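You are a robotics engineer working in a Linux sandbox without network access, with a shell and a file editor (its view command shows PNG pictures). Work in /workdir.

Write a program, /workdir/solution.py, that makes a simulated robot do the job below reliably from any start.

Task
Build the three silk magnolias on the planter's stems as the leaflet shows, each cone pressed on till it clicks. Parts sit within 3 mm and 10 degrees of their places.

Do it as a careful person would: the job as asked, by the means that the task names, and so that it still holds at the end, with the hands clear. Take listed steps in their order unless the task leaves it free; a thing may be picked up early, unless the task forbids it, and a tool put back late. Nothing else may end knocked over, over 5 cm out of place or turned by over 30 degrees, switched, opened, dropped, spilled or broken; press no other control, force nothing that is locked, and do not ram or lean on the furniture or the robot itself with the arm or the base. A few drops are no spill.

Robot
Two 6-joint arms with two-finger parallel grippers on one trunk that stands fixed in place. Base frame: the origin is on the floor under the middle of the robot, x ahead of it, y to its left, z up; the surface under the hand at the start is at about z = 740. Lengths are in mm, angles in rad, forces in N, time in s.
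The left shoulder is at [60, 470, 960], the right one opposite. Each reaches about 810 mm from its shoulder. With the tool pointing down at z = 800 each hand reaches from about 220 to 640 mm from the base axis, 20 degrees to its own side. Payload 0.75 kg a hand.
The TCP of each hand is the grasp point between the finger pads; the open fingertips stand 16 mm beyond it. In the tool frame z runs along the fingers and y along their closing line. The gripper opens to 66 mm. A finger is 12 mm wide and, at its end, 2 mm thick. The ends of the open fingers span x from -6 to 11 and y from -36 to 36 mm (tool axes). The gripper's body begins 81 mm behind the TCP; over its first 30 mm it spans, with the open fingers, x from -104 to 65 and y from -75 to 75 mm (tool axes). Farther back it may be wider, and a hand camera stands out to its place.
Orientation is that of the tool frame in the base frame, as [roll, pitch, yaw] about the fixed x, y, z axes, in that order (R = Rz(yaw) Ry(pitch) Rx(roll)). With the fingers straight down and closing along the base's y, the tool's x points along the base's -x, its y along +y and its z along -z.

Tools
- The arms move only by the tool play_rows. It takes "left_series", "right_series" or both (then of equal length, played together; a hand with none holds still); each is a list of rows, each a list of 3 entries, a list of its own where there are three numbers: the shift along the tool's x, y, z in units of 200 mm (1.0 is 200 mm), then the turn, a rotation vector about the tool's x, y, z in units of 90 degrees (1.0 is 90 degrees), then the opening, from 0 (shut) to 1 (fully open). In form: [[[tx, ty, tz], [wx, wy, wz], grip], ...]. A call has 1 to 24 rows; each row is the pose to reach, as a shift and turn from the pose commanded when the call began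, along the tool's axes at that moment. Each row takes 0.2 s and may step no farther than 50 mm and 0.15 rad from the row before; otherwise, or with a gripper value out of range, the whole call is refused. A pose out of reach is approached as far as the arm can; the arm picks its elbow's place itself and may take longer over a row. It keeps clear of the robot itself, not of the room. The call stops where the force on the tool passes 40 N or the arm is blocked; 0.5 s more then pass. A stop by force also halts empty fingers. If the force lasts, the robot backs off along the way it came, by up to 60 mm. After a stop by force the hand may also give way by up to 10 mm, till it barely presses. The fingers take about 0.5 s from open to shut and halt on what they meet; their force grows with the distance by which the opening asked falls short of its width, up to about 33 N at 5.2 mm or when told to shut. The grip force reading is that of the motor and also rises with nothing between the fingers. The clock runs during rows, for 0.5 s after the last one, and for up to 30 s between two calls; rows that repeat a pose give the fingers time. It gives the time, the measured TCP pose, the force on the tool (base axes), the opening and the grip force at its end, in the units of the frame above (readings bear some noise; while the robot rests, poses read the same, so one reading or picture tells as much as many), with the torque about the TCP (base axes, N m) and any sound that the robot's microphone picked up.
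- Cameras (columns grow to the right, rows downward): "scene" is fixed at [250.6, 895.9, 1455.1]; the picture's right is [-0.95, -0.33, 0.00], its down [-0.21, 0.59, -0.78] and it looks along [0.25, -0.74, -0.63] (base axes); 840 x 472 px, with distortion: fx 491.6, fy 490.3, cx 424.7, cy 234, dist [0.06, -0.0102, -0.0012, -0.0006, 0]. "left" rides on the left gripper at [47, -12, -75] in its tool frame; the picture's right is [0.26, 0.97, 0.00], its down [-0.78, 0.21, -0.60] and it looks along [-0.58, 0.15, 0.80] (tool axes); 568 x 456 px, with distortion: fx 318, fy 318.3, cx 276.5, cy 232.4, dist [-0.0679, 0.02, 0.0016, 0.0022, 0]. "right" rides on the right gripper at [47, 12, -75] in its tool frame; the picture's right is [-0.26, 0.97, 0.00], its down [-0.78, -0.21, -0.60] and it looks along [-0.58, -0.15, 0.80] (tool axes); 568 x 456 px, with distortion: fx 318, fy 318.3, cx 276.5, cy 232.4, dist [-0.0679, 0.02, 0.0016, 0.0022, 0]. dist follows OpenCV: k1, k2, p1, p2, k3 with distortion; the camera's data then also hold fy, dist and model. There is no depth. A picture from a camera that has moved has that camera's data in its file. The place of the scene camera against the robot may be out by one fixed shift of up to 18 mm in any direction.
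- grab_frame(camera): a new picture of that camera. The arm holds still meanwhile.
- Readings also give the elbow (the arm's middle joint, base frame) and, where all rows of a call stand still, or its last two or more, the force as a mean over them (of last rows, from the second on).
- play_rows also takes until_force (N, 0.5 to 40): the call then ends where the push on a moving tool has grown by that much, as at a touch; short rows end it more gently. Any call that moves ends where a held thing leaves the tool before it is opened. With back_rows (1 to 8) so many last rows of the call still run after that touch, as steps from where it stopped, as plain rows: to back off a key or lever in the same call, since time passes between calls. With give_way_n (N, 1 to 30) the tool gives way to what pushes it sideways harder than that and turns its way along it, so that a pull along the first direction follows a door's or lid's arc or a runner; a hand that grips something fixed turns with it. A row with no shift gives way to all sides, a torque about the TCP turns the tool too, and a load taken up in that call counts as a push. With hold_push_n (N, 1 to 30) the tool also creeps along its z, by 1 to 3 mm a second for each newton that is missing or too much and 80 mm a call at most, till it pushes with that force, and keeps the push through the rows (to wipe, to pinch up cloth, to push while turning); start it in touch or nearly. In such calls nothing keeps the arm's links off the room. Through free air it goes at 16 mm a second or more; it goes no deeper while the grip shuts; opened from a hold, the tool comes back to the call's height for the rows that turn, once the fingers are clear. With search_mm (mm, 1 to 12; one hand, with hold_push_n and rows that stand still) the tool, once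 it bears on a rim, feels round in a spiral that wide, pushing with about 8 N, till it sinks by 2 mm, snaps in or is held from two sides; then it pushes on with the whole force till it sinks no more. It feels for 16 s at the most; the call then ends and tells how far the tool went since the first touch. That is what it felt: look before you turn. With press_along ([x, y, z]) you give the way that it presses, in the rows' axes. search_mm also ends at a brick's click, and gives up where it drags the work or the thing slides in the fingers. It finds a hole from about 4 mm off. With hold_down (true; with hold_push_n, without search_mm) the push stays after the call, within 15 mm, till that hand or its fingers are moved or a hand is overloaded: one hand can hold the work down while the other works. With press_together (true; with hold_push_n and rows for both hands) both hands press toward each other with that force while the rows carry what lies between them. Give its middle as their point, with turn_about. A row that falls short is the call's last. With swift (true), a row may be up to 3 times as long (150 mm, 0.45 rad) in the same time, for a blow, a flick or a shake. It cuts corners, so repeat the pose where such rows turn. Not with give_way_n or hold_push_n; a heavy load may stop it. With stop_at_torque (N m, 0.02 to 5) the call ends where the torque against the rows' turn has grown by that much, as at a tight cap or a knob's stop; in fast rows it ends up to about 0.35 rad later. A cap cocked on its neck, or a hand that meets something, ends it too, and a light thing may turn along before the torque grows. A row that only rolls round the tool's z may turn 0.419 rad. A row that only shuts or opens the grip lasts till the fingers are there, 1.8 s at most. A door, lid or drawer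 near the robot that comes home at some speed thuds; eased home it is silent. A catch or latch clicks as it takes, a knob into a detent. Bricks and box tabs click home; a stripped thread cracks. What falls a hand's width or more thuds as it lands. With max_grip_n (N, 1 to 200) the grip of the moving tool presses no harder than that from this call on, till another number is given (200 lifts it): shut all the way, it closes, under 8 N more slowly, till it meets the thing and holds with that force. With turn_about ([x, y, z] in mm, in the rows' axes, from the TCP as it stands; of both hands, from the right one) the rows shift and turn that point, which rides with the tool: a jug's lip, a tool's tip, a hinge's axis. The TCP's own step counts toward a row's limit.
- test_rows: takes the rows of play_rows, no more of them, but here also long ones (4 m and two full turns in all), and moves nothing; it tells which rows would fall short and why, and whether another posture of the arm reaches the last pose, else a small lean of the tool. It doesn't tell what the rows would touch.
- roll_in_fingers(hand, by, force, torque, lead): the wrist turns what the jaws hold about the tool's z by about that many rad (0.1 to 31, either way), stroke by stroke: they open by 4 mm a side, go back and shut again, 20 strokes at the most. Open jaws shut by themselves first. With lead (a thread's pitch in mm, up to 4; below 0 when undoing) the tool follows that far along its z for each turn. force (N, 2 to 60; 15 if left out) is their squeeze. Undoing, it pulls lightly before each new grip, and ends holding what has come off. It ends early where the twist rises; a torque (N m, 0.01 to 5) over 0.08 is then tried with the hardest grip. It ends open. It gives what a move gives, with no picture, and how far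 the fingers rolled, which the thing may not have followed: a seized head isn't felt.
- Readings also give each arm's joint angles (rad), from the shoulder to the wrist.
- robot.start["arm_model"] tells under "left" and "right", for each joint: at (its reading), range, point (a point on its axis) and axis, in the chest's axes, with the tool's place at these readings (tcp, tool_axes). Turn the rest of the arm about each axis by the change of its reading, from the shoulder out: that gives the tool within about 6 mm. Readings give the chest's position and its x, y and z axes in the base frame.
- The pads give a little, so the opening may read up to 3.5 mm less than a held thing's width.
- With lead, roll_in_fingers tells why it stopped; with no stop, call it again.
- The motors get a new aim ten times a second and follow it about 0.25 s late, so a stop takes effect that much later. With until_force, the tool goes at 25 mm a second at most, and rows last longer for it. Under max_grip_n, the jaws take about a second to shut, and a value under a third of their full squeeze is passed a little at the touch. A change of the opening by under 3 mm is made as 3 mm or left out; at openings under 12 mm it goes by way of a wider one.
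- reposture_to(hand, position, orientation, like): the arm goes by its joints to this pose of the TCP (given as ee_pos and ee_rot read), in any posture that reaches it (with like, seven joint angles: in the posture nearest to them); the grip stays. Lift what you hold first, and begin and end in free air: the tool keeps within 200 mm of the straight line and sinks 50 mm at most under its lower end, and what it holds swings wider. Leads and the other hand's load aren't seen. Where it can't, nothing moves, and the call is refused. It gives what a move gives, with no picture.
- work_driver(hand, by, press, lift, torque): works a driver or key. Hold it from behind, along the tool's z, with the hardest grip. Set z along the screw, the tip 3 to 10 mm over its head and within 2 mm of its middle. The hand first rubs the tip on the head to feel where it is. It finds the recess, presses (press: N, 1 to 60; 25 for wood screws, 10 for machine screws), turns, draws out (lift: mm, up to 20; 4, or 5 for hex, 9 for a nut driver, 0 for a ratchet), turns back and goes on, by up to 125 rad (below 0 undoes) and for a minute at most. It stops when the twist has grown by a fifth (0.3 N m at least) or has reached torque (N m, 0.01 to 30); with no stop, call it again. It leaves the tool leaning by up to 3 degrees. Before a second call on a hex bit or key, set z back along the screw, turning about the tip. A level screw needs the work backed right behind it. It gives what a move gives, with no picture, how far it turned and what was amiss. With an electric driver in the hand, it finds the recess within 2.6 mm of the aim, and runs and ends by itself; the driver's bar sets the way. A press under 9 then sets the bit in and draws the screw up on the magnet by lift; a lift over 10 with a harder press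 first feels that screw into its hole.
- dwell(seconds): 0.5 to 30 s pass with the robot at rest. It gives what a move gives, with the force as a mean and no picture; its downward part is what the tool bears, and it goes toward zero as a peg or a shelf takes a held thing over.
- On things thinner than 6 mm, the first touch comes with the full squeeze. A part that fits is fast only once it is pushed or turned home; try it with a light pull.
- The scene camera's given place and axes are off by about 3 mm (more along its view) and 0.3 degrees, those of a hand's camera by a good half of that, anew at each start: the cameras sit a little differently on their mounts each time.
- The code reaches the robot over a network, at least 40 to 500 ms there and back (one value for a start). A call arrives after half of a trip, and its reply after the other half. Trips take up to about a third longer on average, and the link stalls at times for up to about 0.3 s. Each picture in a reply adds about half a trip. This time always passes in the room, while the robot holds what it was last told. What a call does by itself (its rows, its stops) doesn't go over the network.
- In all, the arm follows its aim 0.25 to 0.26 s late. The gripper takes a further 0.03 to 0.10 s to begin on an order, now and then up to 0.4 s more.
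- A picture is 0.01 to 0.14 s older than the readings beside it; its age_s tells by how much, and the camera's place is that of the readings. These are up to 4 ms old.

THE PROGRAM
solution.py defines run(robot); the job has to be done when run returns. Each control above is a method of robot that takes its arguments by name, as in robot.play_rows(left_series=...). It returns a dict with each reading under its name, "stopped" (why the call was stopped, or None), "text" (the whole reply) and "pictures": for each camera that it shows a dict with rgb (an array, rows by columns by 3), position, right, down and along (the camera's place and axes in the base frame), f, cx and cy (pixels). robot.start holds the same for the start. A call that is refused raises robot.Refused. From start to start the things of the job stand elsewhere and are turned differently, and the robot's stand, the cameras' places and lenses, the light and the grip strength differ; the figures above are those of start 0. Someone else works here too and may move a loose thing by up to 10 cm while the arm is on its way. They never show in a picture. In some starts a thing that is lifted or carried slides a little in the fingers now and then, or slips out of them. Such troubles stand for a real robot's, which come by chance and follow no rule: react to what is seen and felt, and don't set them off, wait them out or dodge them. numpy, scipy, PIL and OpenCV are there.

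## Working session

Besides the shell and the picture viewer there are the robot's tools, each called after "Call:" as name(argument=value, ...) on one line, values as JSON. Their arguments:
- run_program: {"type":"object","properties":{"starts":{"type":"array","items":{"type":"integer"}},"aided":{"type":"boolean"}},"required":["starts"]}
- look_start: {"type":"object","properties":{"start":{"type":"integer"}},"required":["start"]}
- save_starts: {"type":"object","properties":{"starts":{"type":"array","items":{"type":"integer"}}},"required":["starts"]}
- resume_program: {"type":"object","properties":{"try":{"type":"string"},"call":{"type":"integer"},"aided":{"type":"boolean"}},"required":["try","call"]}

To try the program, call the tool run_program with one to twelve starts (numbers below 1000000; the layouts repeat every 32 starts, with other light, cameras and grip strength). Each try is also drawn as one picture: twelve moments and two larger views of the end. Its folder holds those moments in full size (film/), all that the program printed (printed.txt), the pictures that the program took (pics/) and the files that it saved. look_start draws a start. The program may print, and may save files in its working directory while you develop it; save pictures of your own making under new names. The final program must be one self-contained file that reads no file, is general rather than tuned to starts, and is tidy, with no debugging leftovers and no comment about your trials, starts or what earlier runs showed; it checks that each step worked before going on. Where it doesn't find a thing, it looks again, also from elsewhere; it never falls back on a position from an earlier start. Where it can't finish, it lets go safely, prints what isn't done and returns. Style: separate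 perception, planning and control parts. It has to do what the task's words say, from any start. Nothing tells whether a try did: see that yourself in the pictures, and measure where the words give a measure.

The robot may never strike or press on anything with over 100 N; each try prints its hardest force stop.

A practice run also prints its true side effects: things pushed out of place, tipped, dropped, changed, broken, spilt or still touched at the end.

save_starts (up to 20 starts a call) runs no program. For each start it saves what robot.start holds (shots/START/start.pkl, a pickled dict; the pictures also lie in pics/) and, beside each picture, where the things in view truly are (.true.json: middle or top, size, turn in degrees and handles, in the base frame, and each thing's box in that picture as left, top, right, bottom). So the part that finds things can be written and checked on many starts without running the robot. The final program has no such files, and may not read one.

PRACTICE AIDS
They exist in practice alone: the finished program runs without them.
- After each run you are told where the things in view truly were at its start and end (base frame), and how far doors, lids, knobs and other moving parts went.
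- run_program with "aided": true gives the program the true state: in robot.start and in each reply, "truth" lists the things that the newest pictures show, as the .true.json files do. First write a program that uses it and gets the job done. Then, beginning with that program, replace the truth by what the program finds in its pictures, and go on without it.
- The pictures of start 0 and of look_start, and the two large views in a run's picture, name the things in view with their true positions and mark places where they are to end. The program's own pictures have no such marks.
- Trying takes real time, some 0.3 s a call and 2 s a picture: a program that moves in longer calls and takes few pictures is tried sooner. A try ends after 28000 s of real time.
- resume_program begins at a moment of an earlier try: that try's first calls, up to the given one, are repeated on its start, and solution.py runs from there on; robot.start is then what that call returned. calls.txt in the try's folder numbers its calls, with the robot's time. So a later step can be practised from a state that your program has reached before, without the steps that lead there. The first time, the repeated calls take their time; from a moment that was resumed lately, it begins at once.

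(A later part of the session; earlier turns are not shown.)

View /workdir/runs/042_start134/film.png

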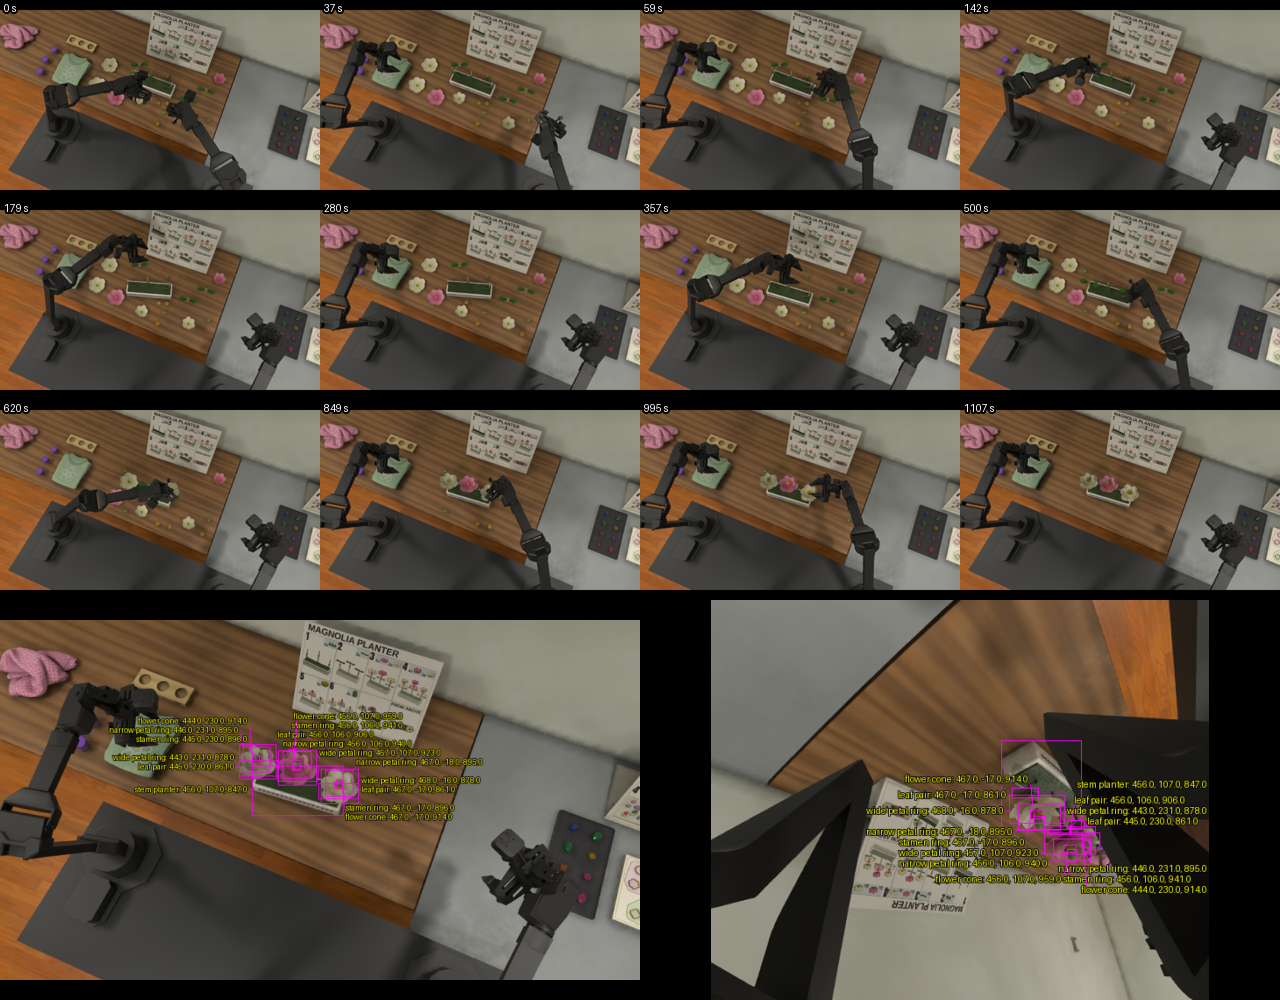

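```bash
cd /workdir; for s in 129 130 131 132 133 134 135 136 137 138 139 140; do echo "== $s"; cat runs/042_start$s/printed.txt; done
```

```text
== 129
the narrow petal ring isn't where it was
== 130
the left arm was stopped: stopped in row 6 (left hand): the held thing left the tool; the commanded pose is now the measured one
== 131
the right arm was stopped: stopped in row 17 (right hand): the held thing left the tool; the commanded pose is now the measured one
the cone has shifted in the fingers
== 132
the fingers missed the leaf pair
the leaf pair isn't where it was
== 133
== 134
the stamen ring isn't where it was
== 135
== 136
the pink narrow petal ring sits too far askew in the fingers
== 137
the cone has shifted in the fingers
== 138
== 139
the fingers missed the cone
the cone isn't where it was
the narrow petal ring isn't where it was
== 140
the pink wide petal ring isn't where it was
```

```bash
cd /workdir && cp -r src src_run042 && cp solution.py solution_run042.py && cat src/54_strategy.py && cat pa.sh plan_all.py && cat o.txt | cut -c1-220 | head -80
```

```text
# =============================================================================
# Planning: what to do next
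# =============================================================================

@dataclass(eq=False)
class Shift:
    """One arm lifts an end of the planter a little by its pin, and draws it along; the other end trails."""
    planter: Planter
    stem: int
    way: np.ndarray
    side: str = None
    axes: np.ndarray = None     # the hand's as it takes the pin
    stroke: np.ndarray = None   # how far the joints turn as it draws

    HOVER = 35.0
    OPENING = 20.0
    STRETCHED = 1.1             # the elbow's angle below which its friction may stop the move

    @property
    def grip_point(self):
        return self.planter.tip(self.stem) - UP * (11.0 if self.planter.layers[self.stem] < 3 else 6.5)

    @cached_property
    def poses(self):
        """Those that the planter passes through."""
        half, poses = Planter.BOX[0], []
        outward = self.stem * self.planter.axes[:, 0]
        heel = self.planter.foot - half * outward
        for share in (0.25, 0.5, 0.75, 1.0):
            pin = self.planter.foot + Planter.STEM_SPACING * self.stem * self.planter.axes[:, 0] + share * self.way
            turned = unit(pin - heel)
            middle = pin - Planter.STEM_SPACING * turned
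            heel = middle - half * turned
            poses.append(np.r_[middle[:2], self.planter.pose[2] + wrap(bearing(turned) - bearing(outward))])
        return poses

    @property
    def outcome(self):
        return Planter(self.poses[-1], self.planter.layers)


class Strategy:
    """Follows the leaflet layer by layer, and first clears up whatever would hinder that."""

    def __init__(self, scene, chains):
        self.scene, self.planner = scene, Planner(scene, chains)
        self.alone = self.planner.supposing(loose=[])       # as if a part had no neighbours

    def next_step(self, may_shift, may_pull):
        """The next Move, Pull or Shift, or None if nothing more can be done."""
        return ((may_pull and self.retrieval()) or (may_shift and self.rearrangement(6.0)) or self.rescue()
                or self.assembly() or (may_shift and self.rearrangement(2.5)) or None)

    def wanted_parts(self):
        sorts = {part.sort for stem in STEMS for part in self.scene.planter.wanted(stem)}
        return [part for part in self.scene.loose if part.sort in sorts]

    def assembly(self):
        """The next move for the lowest layer that can go on."""
        planter, planner = self.scene.planter, self.planner
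        for layer, kind in enumerate(LAYERS):
            stems = [stem for stem in STEMS if planter.layers[stem] == layer]
            pairs = [(part, stem) for stem in stems for part in self.scene.loose
                     if part.sort == planter.place(stem, kind).sort]
            costs = {pair: min(move.cost, 12) if (move := planner.direct(*pair)) else 12 for pair in pairs}

            def outlook(pair):
                """The cost of the whole layer if it begins with this pair."""
                parts, rest = list({p for p, _ in pairs} - {pair[0]}), [s for s in stems if s != pair[1]]
                return costs[pair] + min(sum(costs.get(other, 30) for other in zip(order, rest))
                                         for order in permutations(parts + [None] * len(rest), len(rest)))

            pairs.sort(key=lambda pair: outlook(pair) + 0.1 * costs[pair])
            for group in ([pair for pair in pairs if pair[1]], [pair for pair in pairs if not pair[1]]):
                for part, stem in group:
                    if move := planner.move_for(part, stem):
                        return move
                for part, stem in group:
                    if move := planner.make_room(part, lambda other: other.move_for(part, stem)):
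                        return move
        return None

    def retrieval(self):
        """The pull on a part that lies too far off to be taken, or a move that clears its way; or None."""
        bare = self.alone.supposing(planter=None)
        for part in self.wanted_parts():
            if part.kind.lobes and bare.table_costs(part).min() > 12:
                if step := self.planner.pull(part) or self.planner.make_room(part, lambda other: other.pull(part)):
                    return step
        return None

    def rescue(self):
        """The move that takes a part from where the growing flowers would shut it in, or None."""
        for part in self.wanted_parts():
            now = self.alone.table_costs(part).min()
            if part.relays == 0 and self.alone.when_due(part.kind).table_costs(part).min() > now + 2.5:
                move = self.planner.relay(part) or self.planner.make_room(part, lambda other: other.relay(part))
                if move:
                    return move
        return None

    @staticmethod
    def hindrances(planner, parts):
        """What it costs to take each of the parts, and to serve each stem."""
        for part in parts:
            yield planner.table_costs(part).min()
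        for stem, kind in product(STEMS, (CONE, LEAF, NARROW, STAMEN)):
            if planner.scene.planter.layers[stem] <= LAYERS.index(kind):
                yield 4 * planner.when_due(kind).stem_costs(kind, stem).min()

    def rearrangement(self, limit):
        """If a part or a stem costs more than the limit: a shift of the planter, or a move that clears its way."""
        parts = self.wanted_parts()
        costs = list(self.hindrances(self.alone, parts))
        if max(costs, default=0) < limit:
            return None
        stuck = [part for part, cost in zip(parts, costs) if cost >= limit]
        for shift, swept, blockers in self.remedies(stuck, min(max(costs) - limit / 3, 14.0)):
            if not blockers:
                return shift
            for part in blockers:
                def clear(planner):
                    return planner.relay(part, shunned=[np.add(block, [0, 0, 0, 0, 0, 15, 0]) for block in swept])
                if move := clear(self.planner) or self.planner.make_room(part, clear):
                    return move
        return None

    def walks(self):
        """Series of shifts: one end of the planter is drawn any way, and then the other may be swung after it."""
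        planter = self.scene.planter
        ends = [stem for stem in (-1, 1) if planter.layers[stem] <= LAYERS.index(STAMEN)]
        for stem, length, angle in product(ends, (28, 42, 58, 76, 96, 118), deg(np.arange(-150, 151, 30))):
            first = Shift(planter, stem, length * stem * heading(planter.pose[2] + angle))
            yield [first]
            for swing in (-105, -80, -55, -30, 30, 55, 80, 105) if -stem in ends else ():
                yield [first, Shift(first.outcome, -stem, swing * first.outcome.axes[:, 1])]

    def open_walks(self, stuck):
        """The walks that stay on the bare table: (effort, shifts, swept blocks, parts in their way)."""
        scene = self.scene
        outline = level_grid((-150, -50), (151, 51), 10.0, 0.0).reshape(-1, 3)
        rims = np.array([part.middle + circle(16) * [part.kind.radius, 16 if part.kind is LEAF else part.kind.radius, 0]
                         @ rot_z(part.yaw).T for part in scene.loose]).reshape(-1, 16, 3)
        for shifts in self.walks():
            poses = [pose for shift in shifts for pose in shift.poses[1::2]]
            change = poses[-1] - scene.home
            under = np.array([[*pose[:2], 0] + outline @ rot_z(pose[2]).T for pose in poses])
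            if abs(change[2]) < deg(26) and scene.ground.level[scene.ground.cells(under)].all():
                swept = [box_block(pose) for pose in poses]
                blockers = [part for part, gap in zip(scene.loose, nearest_block(rims, swept).min(1)) if gap < 8]
                if not set(blockers) & set(stuck):
                    effort = (np.linalg.norm(change[:2]) / 40) ** 2 + abs(change[2]) / deg(15) + 2 * len(blockers)
                    effort += sum(1 + np.linalg.norm(shift.way) / 100 for shift in shifts)
                    effort += 2.5 * (np.linalg.norm(change[:2]) > 45)
                    yield effort, shifts, swept, blockers

    def choose_grip(self, shift):
        """Settles the arm, the hand's axes and the joints' stroke for a shift, and returns their cost.

        Where the elbow is nearly stretched, friction reads as a great force if it turns against the
        shoulder; the hand then draws by swinging down, while the pin swivels between the fingers."""
        azimuths, tilts = np.meshgrid(AZIMUTHS[::2], deg(np.arange(0, 71, 10)))
        axes, ends = hand_axes(azimuths, tilts), []
        for planter, way in ((shift.planter, 0.0), (shift.outcome, shift.way)):
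            room = Room(replace(self.scene, planter=planter), without_stem=shift.stem)
            positions = shift.grip_point + way - axes @ PAD
            ends.append((self.planner.pose_costs(room, Shift.OPENING, positions, axes, (0.0, Shift.HOVER)),
                         np.array([self.planner.chains[side].inverse(positions, axes) for side in SIDES])))
        (first_costs, first), (last_costs, last) = ends
        options = []
        for swing in range(3):
            stroke = last[:, :len(tilts) - swing] - first[:, swing:]
            elbow = first[:, swing:, :, 2] + np.minimum(stroke[..., 2], 0)
            rising = (stroke[..., 1] < 0) & (stroke[..., 2] < -0.005)
            costs = (first_costs[:, swing:] + last_costs[:, :len(tilts) - swing] + 0.8 * swing
                     + ((tilts[swing:] - deg(25)) / deg(35)) ** 2
                     + np.minimum(np.exp((1.25 - elbow) / 0.1), 8.0 - 3 * elbow))
            costs[(abs(stroke).max(-1) > 1.0) | (~rising & (elbow < Shift.STRETCHED))] = np.inf
            best = cheapest(costs)
            options.append((costs[best], SIDES[best[0]], axes[swing:][best[1:]], stroke[best]))
        cost, shift.side, shift.axes, shift.stroke = min(options, key=lambda option: option[0])
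        return cost

    def remedies(self, stuck, limit):
        """The best few walks that free the stuck parts, and after which nothing costs as much as the limit:
        (first shift, swept blocks, parts in their way)."""
        found, grip_cost, parts = [], cache(self.choose_grip), self.wanted_parts()
        for effort, shifts, swept, blockers in sorted(self.open_walks(stuck), key=lambda walk: walk[0]):
            if len(found) >= 3 and effort + 5 > found[0][0]:
                break
            if np.isinf(grip_cost(shifts[0])):
                continue
            near = [part for part in parts if part not in blockers + stuck
                    and nearest_block(part.middle, swept[-1:]) < 130]
            costs = [0.0]
            for cost in self.hindrances(self.alone.supposing(planter=shifts[-1].outcome), stuck + near):
                costs.append(cost)
                if cost >= limit:
                    break
            else:
                total = effort + 1.5 * max(costs) + 0.7 * sum(map(grip_cost, shifts))
                if np.isfinite(total):
                    found.append((total, shifts[0], swept, blockers))
                    found.sort(key=lambda remedy: remedy[0])
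        return [remedy[1:] for remedy in found[:4]]
export OMP_NUM_THREADS=1 OPENBLAS_NUM_THREADS=1
python3 plan_all.py $(seq 0 2 30) > o1.txt 2>&1 &
python3 plan_all.py $(seq 1 2 31) > o2.txt 2>&1
wait
cat o1.txt o2.txt | sort -n > o.txt
exec(open('off.py').read())
SC=scenes()
def routeok(S,m):
    p=m.part; ch=CH[m.side]; pos,ax=grasp_pose(p,m.azimuth,m.tilt); h=Hold.of(p,pos,ax); a=ch.inverse(pos+HOVER*UP,ax)
    pos2,ax2=h.hand_pose(m.goal.origin,m.goal.axes); lift=HOVER if m.stem is None else S.planter.tip(m.stem)[2]-m.goal.origin[2]+PIN_HOVER
    b=ch.inverse(pos2+lift*UP,ax2); assert joint_margin(b)>0
    return find_route(ch,Room(S,p),a,b,p.kind.width,h.balls()) is not None and find_route(ch,Room(S),lookout(m.side,*REST),a,30) is not None
for s in map(int,sys.argv[1:]):
    S=SC[s]; P0=S.home=S.planter.pose.copy(); o=[]; t=time.time(); n=0
    for k in range(50):
        m=Strategy(S,CH).next_step(n<7,False)
        if m is None: break
        if isinstance(m,Shift):
            d=m.poses[-1]-S.planter.pose; q=CH[m.side].inverse(m.grip_point-m.axes@PAD,m.axes); o.append('SHIFT[%s%d %.0f,%.0f,%.0f e%.2f sw%.0f]'%(m.side[0],m.stem,d[0],d[1],np.degrees(d[2]),q[2],np.degrees(np.linalg.norm(log_rot(CH[m.side].forward(q+m.stroke)[1]@m.axes.T))))); S.planter.pose=m.poses[-1]; n+=1; continue
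        tag=m.part.kind.name[0]+m.side[0].upper()+('' if routeok(S,m) else 'NOROUTE'); S.loose.remove(m.part)
        if m.stem is None: m.goal.relays=m.part.relays+1; S.loose.append(m.goal); tag+='>'
        else: S.planter.layers[m.stem]+=1; tag+='%.0f'%m.cost
        o.append(tag)
    print(s,'OK' if not S.loose else 'LEFT '+str([str(p) for p in S.loose]),len(o),'moved %.0f %.0f'%(np.linalg.norm((S.planter.pose-P0)[:2]),np.degrees(S.planter.pose-P0)[2]),' '.join(o),'%.0fs'%(time.time()-t),flush=True)
0 OK 21 moved 42 -16 SHIFT[l1 -41,-10,-16 e0.89 sw20] sL> lL1 lR2 lR> lL1 wL0 wL2 wL1 nL1 nR1 nR> nL1 sL0 sR2 sL1 cR3 cR> cL3 cL> cL3 27s
1 OK 19 moved 0 0 lR1 lL1 lR> lL1 wL1 wL2 wL1 nR0 nR> nL1 nR> nL2 sR1 sL1 sL1 cR3 cL3 cR> cR3 16s
2 OK 21 moved 47 -15 sR> SHIFT[r1 -30,36,-15 e1.44 sw0] lL> cR> cL> lR1 lL1 lR1 wL1 wL9 wL1 nR0 nL2 nR1 sR1 sL1 sR1 cR3 cL5 cL> cL3 36s
3 OK 22 moved 31 12 SHIFT[l-1 -29,11,12 e1.17 sw0] lR1 lL2 lR4 wL1 wL> wL> wR1 wL> wR1 nR0 nR> nL1 nR1 sR1 sL1 sR1 cR4 cR> cL3 cR> cR3 31s
4 OK 18 moved 0 0 sR> lL1 lR3 lL6 wL0 wL> wR2 wL1 nL1 nR2 nR> nL1 sL1 sR2 sL1 cL3 cR3 cR5 13s
5 OK 23 moved 38 13 SHIFT[l-1 -37,-11,4 e1.51 sw0] SHIFT[l1 0,23,9 e1.27 sw0] cL> lR1 lL1 lR4 wL0 wL1 wL0 nR0 nR> nL3 nR> nL1 sL1 sL3 sR4 cR> cR3 cR> cL3 cL> cL3 47s
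6 OK 25 moved 77 7 nL> SHIFT[l-1 -41,4,16 e1.55 sw0] sR> sR> SHIFT[l-1 0,-25,3 e1.85 sw0] SHIFT[r1 -28,-14,-12 e1.34 sw0] cL> lL1 lR1 lR3 wL0 wL2 wL1 nR1 nL2 nR> nL1 sR1 sL1 sR2 cR5 cR> cL4 cL> cL3 89s
7 OK 20 moved 27 8 SHIFT[l-1 -26,9,8 e1.26 sw0] cR> lL1 lR> lL1 lR3 wL1 wL1 wL1 nR0 nL1 nR2 sR0 sL1 sL2 cR3 cR> cL3 cR> cR3 16s
8 OK 20 moved 0 0 lL1 lR1 lR> lL1 wL0 wL> wR1 wL1 nR1 nR> nL1 nR> nL1 sL1 sR2 sL2 cR3 cR> cL3 cR5 15s
9 OK 21 moved 0 0 sR> lR1 lL1 lR> lR2 wL0 wL> wR1 wL2 nR0 nR> nL1 nR1 sR1 sL3 sR2 cR3 cR> cL3 cL> cL3 16s
10 OK 20 moved 25 -3 SHIFT[r1 1,25,-3 e1.60 sw0] sL> lR1 lL4 lR4 wL2 wL> wR1 wR5 nR0 nR> nL2 nR2 sR1 sL2 sL> sR1 cR3 cL4 cR5 16s
11 OK 22 moved 31 -12 SHIFT[r1 -31,-2,-12 e1.34 sw0] sL> cR> cR> lR1 lL1 lR2 wL0 wL> wR1 wL1 nR0 nL1 nR1 sL1 sL7 sL3 cR3 cR> cL3 cR> cR3 57s
12 OK 22 moved 0 0 lR> lR1 lL1 lR2 wL1 wL> wR1 wL> wR1 nR0 nR> nL1 nR2 sR1 sL1 sR1 cL> cL3 cR> cR3 cR> cR3 22s
13 OK 23 moved 42 16 SHIFT[l-1 -41,7,16 e1.61 sw0] sL> cL> lL1 lR3 lR> lL1 wL0 wL3 wL1 nL1 nR2 nR> nL1 sL0 sR2 sL1 cL> cL3 cL> cR3 cL> cL3 55s
14 OK 22 moved 40 -19 SHIFT[r-1 -24,10,-3 e1.47 sw0] SHIFT[r1 -1,-42,-16 e1.22 sw0] lR1 lR2 lL7 wL0 wL2 cL> wL> wR4 nR0 nR2 nR1 sL1 sR> sR2 sL2 cL3 cL> cR5 cL> cL2 90s
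15 OK 20 moved 0 0 cL> lL1 lR> lL1 lR> lL1 wL0 wL1 wL0 nL1 nL1 nR> nL1 sL1 sL1 sL4 cL3 cL4 cL> cL3 22s
16 OK 22 moved 0 0 cL> lL1 lR4 lR> lL1 wL0 wL1 wL0 nR2 nR> nL1 nR> nL1 sL1 sL1 sL1 cL> cL3 cR> cR3 cL> cL3 19s
17 OK 21 moved 0 0 lL> cL> cR> lL1 lR1 lR> lL1 wL0 wL3 wL1 nR1 nL1 nR> nL1 sR1 sL1 sL1 cL3 cR3 cL> cL3 15s
18 OK 18 moved 0 0 lR1 lL1 lR> lL1 wL1 wL4 wL1 nR0 nR> nL1 nR> nL1 sL1 sR2 sL1 cL3 cL3 cL5 19s
19 OK 22 moved 0 0 cL> cL> lL1 lL> lL1 lR5 wL0 wL1 wL1 nR1 nR> nL2 nR> nR2 sL0 sL1 sL1 cL4 cL> cL3 cL> cL3 91s
20 OK 19 moved 0 0 cL> cL> lL1 lR1 lR> lL1 wL0 wL6 wL1 nR1 nL1 nR5 sL0 sR1 sL1 cL3 cL6 cL> cL3 15s
21 OK 22 moved 66 1 SHIFT[r1 -24,28,-12 e1.34 sw0] SHIFT[l-1 -30,11,12 e1.61 sw0] cL> lR1 lL1 lL> lL2 wL0 wL1 wL1 nR0 nL1 nR> nL1 sR0 sL1 sL1 cR5 cR> cL3 cR> cR3 29s
22 OK 17 moved 0 0 lR1 lL1 lR4 wL1 wL> wR1 wR2 nR0 nR> nL1 nR2 sR1 sL1 sR2 cR3 cL3 cL3 16s
23 OK 19 moved 28 0 SHIFT[l-1 -13,25,0 e1.44 sw0] lL1 lR2 lR> lL2 wL0 wL> wR2 wL2 nL1 nR1 nR> nL2 sL1 sR1 sL2 cR3 cL3 cR5 13s
24 OK 19 moved 28 0 SHIFT[r1 5,-28,0 e1.34 sw0] lR1 lL1 lR2 wL0 wL> wR1 wR4 nR0 nR> nL1 nR1 sR1 sL1 sR3 cL3 cR3 cL> cR3 16s
25 OK 22 moved 0 0 sR> sL> cL> cR> lL1 lR1 lR2 wL0 wL> wR1 wL1 nR1 nR1 nR1 sL1 sR1 sL1 cR3 cR> cR3 cL> cL3 14s
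26 OK 24 moved 40 -19 SHIFT[l-1 -2,26,-3 e1.47 sw0] SHIFT[l1 -38,-18,-16 e1.19 sw0] lL> cL> cR> lL1 lR3 lR> lL1 wL0 wL4 wL0 nL1 nR1 nR> nL1 sL1 sR1 sL1 cL3 cL> cR3 cR> cL3 57s
27 OK 20 moved 0 0 cL> lL1 lR2 lR> lL1 wL0 wL1 wL1 nL1 nR1 nR> nL1 sL1 sR2 sL4 cL3 cL> cL3 cL> cL3 15s
28 OK 22 moved 23 -9 SHIFT[r1 -22,-1,-9 e1.44 sw0] sL> cR> cL> lR1 lL1 lR5 wL0 wL2 wL1 nR0 nL3 nR> nL1 sL1 sR1 sL1 cR7 cL> cL3 cR> cR2 22s
29 OK 19 moved 0 0 lL1 lR1 lR3 wL1 wL> wL> wR1 wL3 nR0 nL2 nR2 sL1 sR1 sR1 cR4 cR> cL3 cL> cL3 22s
30 OK 23 moved 26 -3 SHIFT[r1 -5,-25,-3 e1.36 sw0] lR1 lL1 lR> lR2 wL0 wL> wR1 wL> wR2 nR0 nR> nL1 nR2 sL1 sR1 sL> sR2 cR3 cR> cL3 cL> cL2 19s
31 OK 21 moved 0 0 cR> lL1 lR1 lR> lL2 wL0 wL> wR1 wL1 nR1 nR> nL1 nR> nL2 sR1 sL1 sL3 cR3 cL3 cR> cR3 20s
```

```bash
cd /workdir && cat src/70_job.py src/52_moves.py
```

```text
# =============================================================================
# Control: the job
# =============================================================================

FAULTS = (Trouble, ValueError, cv2.error)     # the last two come of pictures that defy the fits


class Job:
    MOST_TROUBLES = 25
    MOST_STEPS = 80
    MOST_RETHINKS = 2       # how often everything is looked at afresh when no step is found
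    MOST_SHIFTS = 7
    MOST_PULLS = 6

    def __init__(self, robot):
        self.scene = Scene()
        self.arms = {}
        self.arms.update({side: Arm(robot, side, self.arms) for side in SIDES})
        self.hands = {side: Hand(arm, self.scene, self.chains) for side, arm in self.arms.items()}
        self.lookouts = None
        self.planter_in_doubt = False
        self.sought = Counter()     # the parts that were still missing after the last search
        self.surveys = self.shifts = self.pulls = 0

    def chains(self):
        return {side: arm.mount.chain for side, arm in self.arms.items()}

    def use(self, side):
        """The hand that is to work; the other one is parked."""
        for other in SIDES:
            if other != side:
                self.hands[other].park()
        return self.hands[side]

    # ---- looking

    def survey(self):
        """Looks over the table with each hand, calibrates the arms, and finds the planter and the parts.

        Each time it is tried again, it looks from other places."""
        views, change = {}, np.multiply((-15, 6, 10, 8, 0), (0, 1, -0.5, 2)[self.surveys % 4])
        self.surveys += 1
        for side, arm in self.arms.items():
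            arm.anchor()
            arm.glide([lookout(side, *REST)], 1.5, FULL_OPENING)
        for side, arm in self.arms.items():
            views[side] = []
            arm.anchor()
            for values in SURVEY:
                arm.glide([lookout(side, *(values + change))], 1.2)
                views[side].append(arm.look())
            arm.glide([lookout(side, 400, 25, 1080, -120, -25), lookout(side, *REST)], 1.5)
            balance_colours(arm.mount, views[side])
        sightings = Sightings(views["left"] + views["right"])
        if len(sightings.holes) < 20 or calibrate([arm.mount for arm in self.arms.values()], sightings) > 1.0:
            raise Trouble("the pictures don't agree on where the parts lie")
        self.lookouts = Lookouts({side: views[side][0] for side in SIDES})
        self.scene.planter = find_planter(sightings.views)
        if self.scene.planter is None:
            raise Trouble("the planter is not to be seen")
        self.scene.home = self.scene.planter.pose.copy()
        for view in sightings.views:
            self.scene.ground.add_view(view, self.scene.planter)
        self.scene.note_parts(sightings.parts())
        self.seek_parts(sightings)

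    def look_at(self, points, weights, eyes):
        """Takes the picture that shows most of the points, from none of the places in `eyes`."""
        side, posture, seen, eye = self.lookouts.best(self.scene, points, weights, eyes)
        eyes.append(eye)
        self.use(side).withdraw()
        self.arms[side].travel(Room(self.scene), posture, FULL_OPENING)
        view = self.arms[side].look()
        self.scene.ground.add_view(view, self.scene.planter)
        self.scene.forget_gone(view)
        return view, seen

    def seek_parts(self, sightings, pictures=10):
        """Looks where the table has been seen least, till no part is missing."""
        ground, eyes = self.scene.ground, []
        for _ in range(pictures):
            for place in sightings.unconfirmed(self.scene.loose):
                ground.doubt(place, 20, 40.0)
            if not self.scene.missing():
                break
            points, weights = ground.wanted_points()
            sightings.add(self.look_at(points, weights, eyes)[0])
            self.scene.note_parts(sightings.parts())
        self.sought = self.scene.missing()

    def measure_planter(self):
        """Measures the planter afresh, with all that lies round it."""
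        scene, eyes, sightings = self.scene, [], Sightings()
        points = level_grid((-180, -75), (181, 76), 30.0, Planter.SOIL[2]).reshape(-1, 3)
        points, weights = scene.planter.foot + points @ scene.planter.axes.T, np.ones(len(points))
        for count in range(10):
            view, seen = self.look_at(points, weights, eyes)
            weights[seen] *= 0.5
            sightings.add(view)
            planter = find_planter(sightings.views, scene.planter) if count >= 3 else None
            if planter:
                scene.planter = replace(planter, confirmed=True)
                scene.note_parts(sightings.parts())
                for hand in self.hands.values():
                    hand.pin_errors.clear()
                self.planter_in_doubt = False
                return
        raise Trouble("the planter is not to be seen")

    def trace(self, move):
        """Seeks a part that doesn't show on its pin; unless it lies on the table, it is on the pin after all."""
        planter = self.scene.planter
        missing = self.scene.missing()[move.part.sort]
        planter.add_layer(move.stem, -1)
        self.scene.ground.doubt(planter.tip(move.stem), 170, 10.0)
        try:
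            self.seek_parts(Sightings(), 6)
        finally:
            if self.scene.missing()[move.part.sort] > missing:
                planter.add_layer(move.stem)

    # ---- working

    def next_step(self):
        """Brings what is known of the scene up to date, and plans the next step in it; None if there is none."""
        for hand in self.hands.values():
            hand.free()
        if self.scene.planter is None:
            self.survey()
        elif self.planter_in_doubt:
            self.measure_planter()
        self.sought &= self.scene.missing()
        if self.scene.missing() - self.sought:
            self.seek_parts(Sightings())
        strategy = Strategy(self.scene, self.chains())
        return strategy.next_step(self.shifts < self.MOST_SHIFTS, self.pulls < self.MOST_PULLS)

    def perform(self, step):
        hand = self.use(step.side)
        if isinstance(step, Shift):
            self.shifts += 1
            self.planter_in_doubt = True
            hand.shift(step)
        elif isinstance(step, Pull):
            self.pulls += 1
            hand.pull(step)
        else:
            self.bring(hand, step)

    def bring(self, hand, move):
        try:
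            hand.carry_out(move)
        except NotOnPin as doubt:
            print(doubt)
            self.trace(move)
        except Trouble as trouble:
            self.planter_in_doubt |= isinstance(trouble, PinLost)
            if not isinstance(trouble, Surprise):
                move.part.mishaps.append(move)
            raise

    def work(self):
        troubles = rethinks = 0
        for _ in range(self.MOST_STEPS):
            try:
                step = self.next_step()
                if step is not None:
                    self.perform(step)
                elif self.scene.planter.complete or rethinks == self.MOST_RETHINKS:
                    return
                else:
                    rethinks += 1
                    self.planter_in_doubt, self.sought = True, Counter()
            except FAULTS as trouble:
                print(trouble)
                troubles += 1
                if troubles > self.MOST_TROUBLES:
                    return

    def finish(self):
        """Lets go, takes the hands away and tells what is left undone."""
        for hand in self.hands.values():
            for attempt in range(5):
                try:
                    if hand.hold and attempt == 3:
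                        hand.release()
                    hand.free()
                    hand.park()
                    break
                except FAULTS as trouble:
                    print(trouble)
        if self.scene.planter is None:
            print("Not done: none of the flowers is built.")
            return
        for stem in STEMS:
            wanted = self.scene.planter.wanted(stem)
            if wanted:
                print(f"Not done: stem {stem + 2} still lacks:", ", ".join(map(str, wanted)))


def run(robot):
    job = Job(robot)
    try:
        job.work()
    finally:
        job.finish()


# =============================================================================
# Planning: how to take a part and bring it to its stem
# =============================================================================

AZIMUTHS = deg(np.arange(0, 360, 5.0))
TILTS = deg(np.arange(-50, 46, 5.0))
HOVER = 55.0        # of the hand over a part on the table
PIN_HOVER = 18.0    # of a held part over a pin's tip


def grasp_pose(part, azimuth, tilt):
    """The tool pose(s) for taking a part, with the hand's azimuth counted from the part's yaw."""
    axes = hand_axes(part.yaw + azimuth, tilt)
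    rise = part.kind.tips + 6 * (abs(np.sin(tilt)) + np.cos(tilt))
    floor = part.middle[2] - (8 if part.kind is CONE else part.kind.hub / 2)
    point = np.array([*part.middle[:2], floor]) + UP * np.asarray(rise)[..., None]
    return point - axes @ PAD, axes


def is_crosswise(kind, azimuth):
    """Whether the fingers meet a cone so far askew that they hold it as it lies, by its ends."""
    return (kind is CONE) & (abs(wrap(azimuth, np.pi)) > deg(12))


def settled(kind, azimuth):
    """The hand's azimuth from the part's yaw once the fingers have shut, which pushes a cone into line."""
    return azimuth - wrap(azimuth, np.pi) * (kind is CONE) * ~is_crosswise(kind, azimuth)


def opening_for(kind, crosswise=False):
    return (kind.hub if crosswise else kind.width) + (11.0 if kind is CONE else 8.0)


def stem_axes(kind, azimuth):
    """A part's axes on a stem, for a hand of this azimuth that took it along its yaw."""
    return rot_z(azimuth + np.pi) if kind is CONE else rot_z(azimuth)


@dataclass
class Move:
    """One arm takes a part and brings it to a stem, or to a spot on the table."""
    part: Part
    side: str
    azimuth: float          # of the hand as it takes the part, counted from the part's yaw
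    tilt: float
    goal: Part              # the part as it is to end
    stem: int = None
    cost: float = 0.0

    @property
    def crosswise(self):
        return is_crosswise(self.part.kind, self.azimuth)

    def distances(self):
        """How many grid steps each grasp (side, tilt, azimuth) lies from that of this move."""
        steps = np.maximum(abs(TILTS - self.tilt)[:, None], abs(wrap(AZIMUTHS - self.azimuth))) / deg(5)
        return np.array([steps if side == self.side else steps + np.inf for side in SIDES])


@dataclass
class Pull:
    """One arm pinches the near leaf or petal of a part that is too far off to take, and draws the part closer."""
    part: Part
    side: str
    position: np.ndarray    # the tool's, as it pinches
    axes: np.ndarray
    opening: float
    goal: Part              # the part as it is to end

    LENGTHS = (40.0, 55.0, 70.0)
    RUN_UP = 45.0           # along the fingers


class Planner:
    """Searches hand poses on a grid of arms, tilts and azimuths, for one state of the scene."""

    RELAY_COST = 4.0

    def __init__(self, scene, chains):
        self.scene, self.chains = scene, chains
        self.table_costs, self.stem_costs = cache(self.table_costs), cache(self.stem_costs)

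    def supposing(self, **changes):
        """The planner for a changed scene."""
        return Planner(replace(self.scene, **changes), self.chains)

    def when_due(self, kind):
        """The planner for the time when the flowers have grown to this layer."""
        layer, planter = LAYERS.index(kind), self.scene.planter
        return self.supposing(planter=Planter(planter.pose, {
            stem: max(count, layer + abs(stem)) for stem, count in planter.layers.items()}))

    def pose_costs(self, room, opening, positions, axes, rises, slack=0.0):
        """The cost (side, ...) of hand poses that must be good at each of the rises.

        A `slack` of 1 allows for the small errors that turn up as a plan is carried out."""
        costs = np.full((len(SIDES),) + positions.shape[:-1], np.inf)
        for side, out in zip(SIDES, costs):
            chain = self.chains[side]
            q = np.array([chain.inverse(positions + UP * rise, axes) for rise in rises])
            margin = joint_margin(q).min(0) + 0.03 * slack
            usable = (margin > 0) & (np.ptp(q, axis=0).max(-1) < 1.0)
            if usable.any():
                q = q[:, usable]
                gap = np.min([room.clearance(chain, level, opening) for level in q], axis=0) + 2 * slack
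                strain = 2.0 * np.exp(-margin[usable] / 0.08) + np.exp((JOINT_LOW[2] - q[..., 2].min(0)) / 0.15)
                out[usable] = np.where(gap > 0, 4 * np.exp(-abs(gap) / 5) + 0.4 * abs(q[0, :, 3]) + strain, np.inf)
        return costs

    def reach_costs(self, part, room, crosswise=False):
        """The cost (side, tilt, azimuth from the part's yaw) of having the hand at a lying part."""
        positions, axes = grasp_pose(part, *np.meshgrid(AZIMUTHS, TILTS))
        return self.pose_costs(room, opening_for(part.kind, crosswise), positions, axes, (0.0, HOVER))

    @staticmethod
    def grasp_costs(part):
        """The cost (side, tilt, azimuth from the part's yaw) of gripping a part, wherever it lies."""
        costs = (TILTS[:, None] / deg(40)) ** 4 + sum(4.0 * (move.distances() < 3.5) for move in part.mishaps)
        if part.kind is NARROW:     # a finger that leans farther meets the rim of its bowl
            costs = costs + 6.0 * (abs(TILTS[:, None]) > deg(36))
        if part.kind is CONE:
            costs = costs + np.where(is_crosswise(CONE, AZIMUTHS), 2.5 + 1.5 * abs(np.sin(2 * AZIMUTHS)),
                                     30 * np.sin(AZIMUTHS) ** 2)
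        return costs

    def table_costs(self, part):
        """The cost (side, tilt, azimuth from the part's yaw) of taking a lying part."""
        room = Room(self.scene, part)
        costs = self.reach_costs(part, room)
        if part.kind is CONE:
            costs = np.where(is_crosswise(CONE, AZIMUTHS), self.reach_costs(part, room, True), costs)
        return costs + self.grasp_costs(part)

    def can_take(self, move):
        """Whether a move's grasp is in reach and clear, as the part lies now."""
        position, axes = grasp_pose(move.part, move.azimuth, move.tilt)
        costs = self.pose_costs(Room(self.scene, move.part), opening_for(move.part.kind, move.crosswise),
                                position[None], axes[None], (0.0, HOVER), 1.0)
        return np.isfinite(costs[SIDES.index(move.side), 0])

    def seat_costs(self, hold, stem, axes, slack=0.0):
        """The cost (side, ...) of lowering a held part with these axes onto a stem."""
        planter, kind = self.scene.planter, hold.part.kind
        seat = planter.place(stem, kind).origin
        rises = (0.0, planter.tip(stem)[2] - seat[2] + PIN_HOVER)
        return self.pose_costs(Room(self.scene, without_stem=stem), opening_for(kind), *hold.hand_pose(seat, axes),
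                               rises, slack)

    def stem_costs(self, kind, stem):
        """The cost (side, tilt on the table, azimuth from the planter's yaw) of threading a part.

        The camera is to be on top there, looking down the part's hole."""
        part = Part.lying(kind, False, (0.0, 0.0), 0.0)
        azimuths, tilts = np.meshgrid(AZIMUTHS, TILTS)
        if kind is CONE:
            costs = np.where(tilts < deg(-32), ((tilts + deg(46)) / deg(8)) ** 2, np.inf)
        else:
            steepest = deg(36 if kind is NARROW else 46)
            costs = np.where((tilts > deg(12)) & (tilts < steepest), ((tilts - deg(28)) / deg(14)) ** 2, np.inf)
        costs, usable = np.array([costs] * len(SIDES)), np.isfinite(costs)
        hold = Hold.of(part, *grasp_pose(part, 0 * azimuths[usable], tilts[usable]))
        costs[:, usable] += self.seat_costs(hold, stem, stem_axes(kind, self.scene.planter.pose[2] + azimuths[usable]))
        return costs

    def turn_on_stem(self, move, hold, axes):
        """The axes for a part on its stem, `axes` if they will do, given how it really sits in the fingers."""
        turns = wrap(AZIMUTHS[::len(AZIMUTHS) // (move.part.kind.symmetry or len(AZIMUTHS))])
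        costs = self.seat_costs(hold, move.stem, rot_z(turns) @ axes, 1.0)[SIDES.index(move.side)]
        if np.isinf(costs.min()):
            return None
        return rot_z(turns[np.argmin(costs + 2.0 * (turns != 0) + abs(turns))]) @ axes

    def turning_grasp(self, move, twist, near):
        """The hand's azimuth and tilt for taking a part on its stem, and how much of `twist` it can turn it by.

        Other things being equal, the azimuth is to be `near` a given one."""
        costs = self.stem_costs(move.part.kind, move.stem)[SIDES.index(move.side)]
        azimuths, swept, options = self.scene.planter.pose[2] + AZIMUTHS, costs, []
        for steps in range(1, 10):
            swept = np.maximum(swept, np.roll(costs, -steps * int(np.sign(twist)), axis=1))
            turned = np.clip(twist, -AZIMUTHS[steps], AZIMUTHS[steps])
            total = swept + abs(wrap(azimuths - near)) + abs(twist - turned) / deg(4)
            tilt, azimuth = cheapest(total)
            options.append((total[tilt, azimuth], azimuths[azimuth], TILTS[tilt], turned))
        cost, *grasp = min(options)
        return grasp if np.isfinite(cost) else (near, move.tilt, np.clip(twist, -deg(6), deg(6)))

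    def last_leg(self, part, stem):
        """The cost (side, tilt, azimuth from the part's yaw) of going on to a stem from each grasp,
        and the index of the hand's azimuth at the stem."""
        count = len(AZIMUTHS)
        shifts = (np.arange(count)[:, None] + np.arange(0, count, count // (part.kind.symmetry or count))) % count
        options = self.stem_costs(part.kind, stem)[..., shifts]
        if part.kind is CONE:
            options[:, :, 1:] = np.inf
        return options.min(-1), shifts[np.arange(count), options.argmin(-1)]

    def direct(self, part, stem):
        """The move that brings a part to a stem in one go, or None."""
        onward, arrival = self.last_leg(part, stem)
        costs = self.table_costs(part) + onward
        best = side, tilt, azimuth = cheapest(costs)
        if np.isinf(costs[best]):
            return None
        planter = self.scene.planter
        goal = planter.place(stem, part.kind)
        goal.axes = stem_axes(part.kind, planter.pose[2] + AZIMUTHS[arrival[best]] - AZIMUTHS[azimuth])
        return Move(part, SIDES[side], AZIMUTHS[azimuth], TILTS[tilt], goal, stem, costs[best])

    def table_gaps(self, points, part, shunned=()):
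        """How far points lie from the edge of the bare table, and from all that is on it but a part."""
        ground = self.scene.ground
        inland = ndimage.distance_transform_edt(ground.level)[ground.cells(points)] * ground.STEP
        return np.minimum(nearest_block(points, [*self.scene.blocks(part), *shunned]), inland - 10)

    def pull(self, part):
        """The pull that draws a part toward a shoulder, by the edges of a leaf or the faces of a petal; or None."""
        kind, room = part.kind, Room(self.scene, part)
        opening, rolls = (48.0, [0.0]) if kind is LEAF else (20.0, deg([-90, 90]))

        def pinch_costs(positions, axes):
            return np.mean([self.pose_costs(room, opening, positions - back * axes[..., 2], axes, (0.0,), 0.5)
                            for back in (0.0, Pull.RUN_UP)], axis=0)

        lobes, shares, skews, tilts, rolls = (grid.ravel() for grid in np.meshgrid(
            part.yaw + np.arange(kind.lobes) * 2 * np.pi / kind.lobes, np.arange(0.55, 0.84, 0.04),
            deg(np.arange(-60, 61, 5)), deg([-54, -52, -50, -45, -40]), rolls))
        axes = hand_axes(lobes + skews, tilts) @ rot_z(rolls)
        positions = (part.origin + heading(lobes) * (kind.radius * shares)[:, None] - axes @ FINGERTIPS
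                     + UP * np.maximum(kind.height * shares ** 2, 5.5)[:, None])
        costs = pinch_costs(positions, axes) + 15 * shares + 4 * skews ** 2
        side, k = best = cheapest(costs)
        ways = np.concatenate([circle(24) * length for length in Pull.LENGTHS])
        onward = (pinch_costs(positions[k] + ways, axes[[k] * len(ways)])[side]
                  + np.linalg.norm(part.middle + ways - SHOULDER[SIDES[side]], axis=1) / 3
                  + np.exp((kind.radius - self.table_gaps(part.middle + ways, part)) / 15))
        if np.isinf(costs[best] + onward.min()):
            return None
        goal = replace(part, origin=part.origin + ways[np.argmin(onward)])
        return Pull(part, SIDES[side], positions[k], axes[k], opening, goal)

    def free_spots(self, part, shunned):
        """Places on the bare table, and for each the room that the part has there at each yaw."""
        kind = part.kind
        spots = level_grid((290, -340), (640, 470), 15.0, TABLE).reshape(-1, 3)
        radius = 16.5 if kind is LEAF else kind.radius
        offsets = heading(AZIMUTHS[::3, None]) * np.linspace(-1, 1, 5)[:, None] * (kind.radius - radius)
        gaps = self.table_gaps(spots[:, None, None] + offsets, part, shunned).min(-1).repeat(3, axis=1) - radius
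        usable = gaps.max(1) > 10
        return spots[usable], gaps[usable]

    def relay(self, part, stem=None, shunned=(), taking=None):
        """The move that lays a part where it can be taken when it is due and, if a stem is given,
        from where it can be brought to that stem; or None. `taking` gives the grasps' costs."""
        taking = self.table_costs(part) if taking is None else taking
        onward = np.zeros_like(taking) if stem is None else self.last_leg(part, stem)[0]
        onward = onward + self.grasp_costs(replace(part, mishaps=[]))
        spots, gaps = self.free_spots(part, shunned)
        if np.isinf(taking.min()) or np.isinf(onward.min()) or not len(spots):
            return None

        def strain(costs):
            reach = np.array([np.linalg.norm((spots - SHOULDER[side])[:, :2], axis=1) for side in SIDES])
            return (costs.min((1, 2))[:, None] + (np.maximum(reach - 560, 0) / 80) ** 2).min(0)

        promise = (strain(taking) + strain(onward) + 4 * np.exp(-gaps.max(1) / 25)
                   + np.linalg.norm(spots - part.middle, axis=1) / 500)
        room, count = Room(self.when_due(part.kind).scene, part), len(AZIMUTHS)
        laying, retaking = ((np.arange(count)[:, None] + np.round(azimuths / AZIMUTHS[1]).astype(int)) % count
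                            for azimuths in (settled(part.kind, AZIMUTHS), AZIMUTHS))
        best = None
        for attempt in range(40):
            k = np.argmin(promise)
            if np.isinf(promise[k]) or (best and attempt >= 8):
                break
            promise[np.linalg.norm(spots - spots[k], axis=1) < 25] = np.inf
            there = self.reach_costs(Part.lying(part.kind, part.pink, spots[k], 0.0), room)
            first, second = there[..., laying] + taking[:, :, None], there[..., retaking] + onward[:, :, None]
            costs = (first.min((0, 1, 3)) + second.min((0, 1, 3)) + self.RELAY_COST * (1 + part.relays)
                     + np.where(gaps[k] > 10, 4 * np.exp(-gaps[k] / 15), np.inf))
            yaw = np.argmin(costs)
            if costs[yaw] < (best.cost if best else np.inf):
                side, tilt, azimuth = cheapest(first[:, :, yaw])
                goal = Part.lying(part.kind, part.pink, spots[k], AZIMUTHS[yaw])
                best = Move(part, SIDES[side], AZIMUTHS[azimuth], TILTS[tilt], goal, None, costs[yaw])
        return best

    def set_down(self, move, shunned):
        """The move that lays down the part which was taken for another move; or None."""
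        return self.relay(move.part, shunned=shunned, taking=np.where(move.distances() < 0.5, 0.0, np.inf))

    def move_for(self, part, stem):
        """The next move on a part's way to a stem, or None."""
        direct = self.direct(part, stem)
        if direct and direct.cost < 7:
            return direct
        return min(filter(None, (direct, self.relay(part, stem))), key=lambda move: move.cost, default=None)

    def make_room(self, part, plan):
        """The move that takes away whichever other part keeps plan(planner) from finding a move; or None."""
        loose = self.scene.loose
        if not plan(self.supposing(loose=[part])):
            return None
        for blocker in sorted(loose, key=lambda other: np.linalg.norm(other.middle - part.middle))[1:]:
            others = [other for other in loose if other is not blocker]
            freed = plan(self.supposing(loose=others))
            if freed:
                shunned = [(*at.middle[:2], 0, 0, 0, at.kind.radius + 35, 0) for at in (part, freed.goal, blocker)]
                move = self.relay(blocker, shunned=shunned)
                if move and plan(self.supposing(loose=others + [move.goal])):
                    return move
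        return None
```

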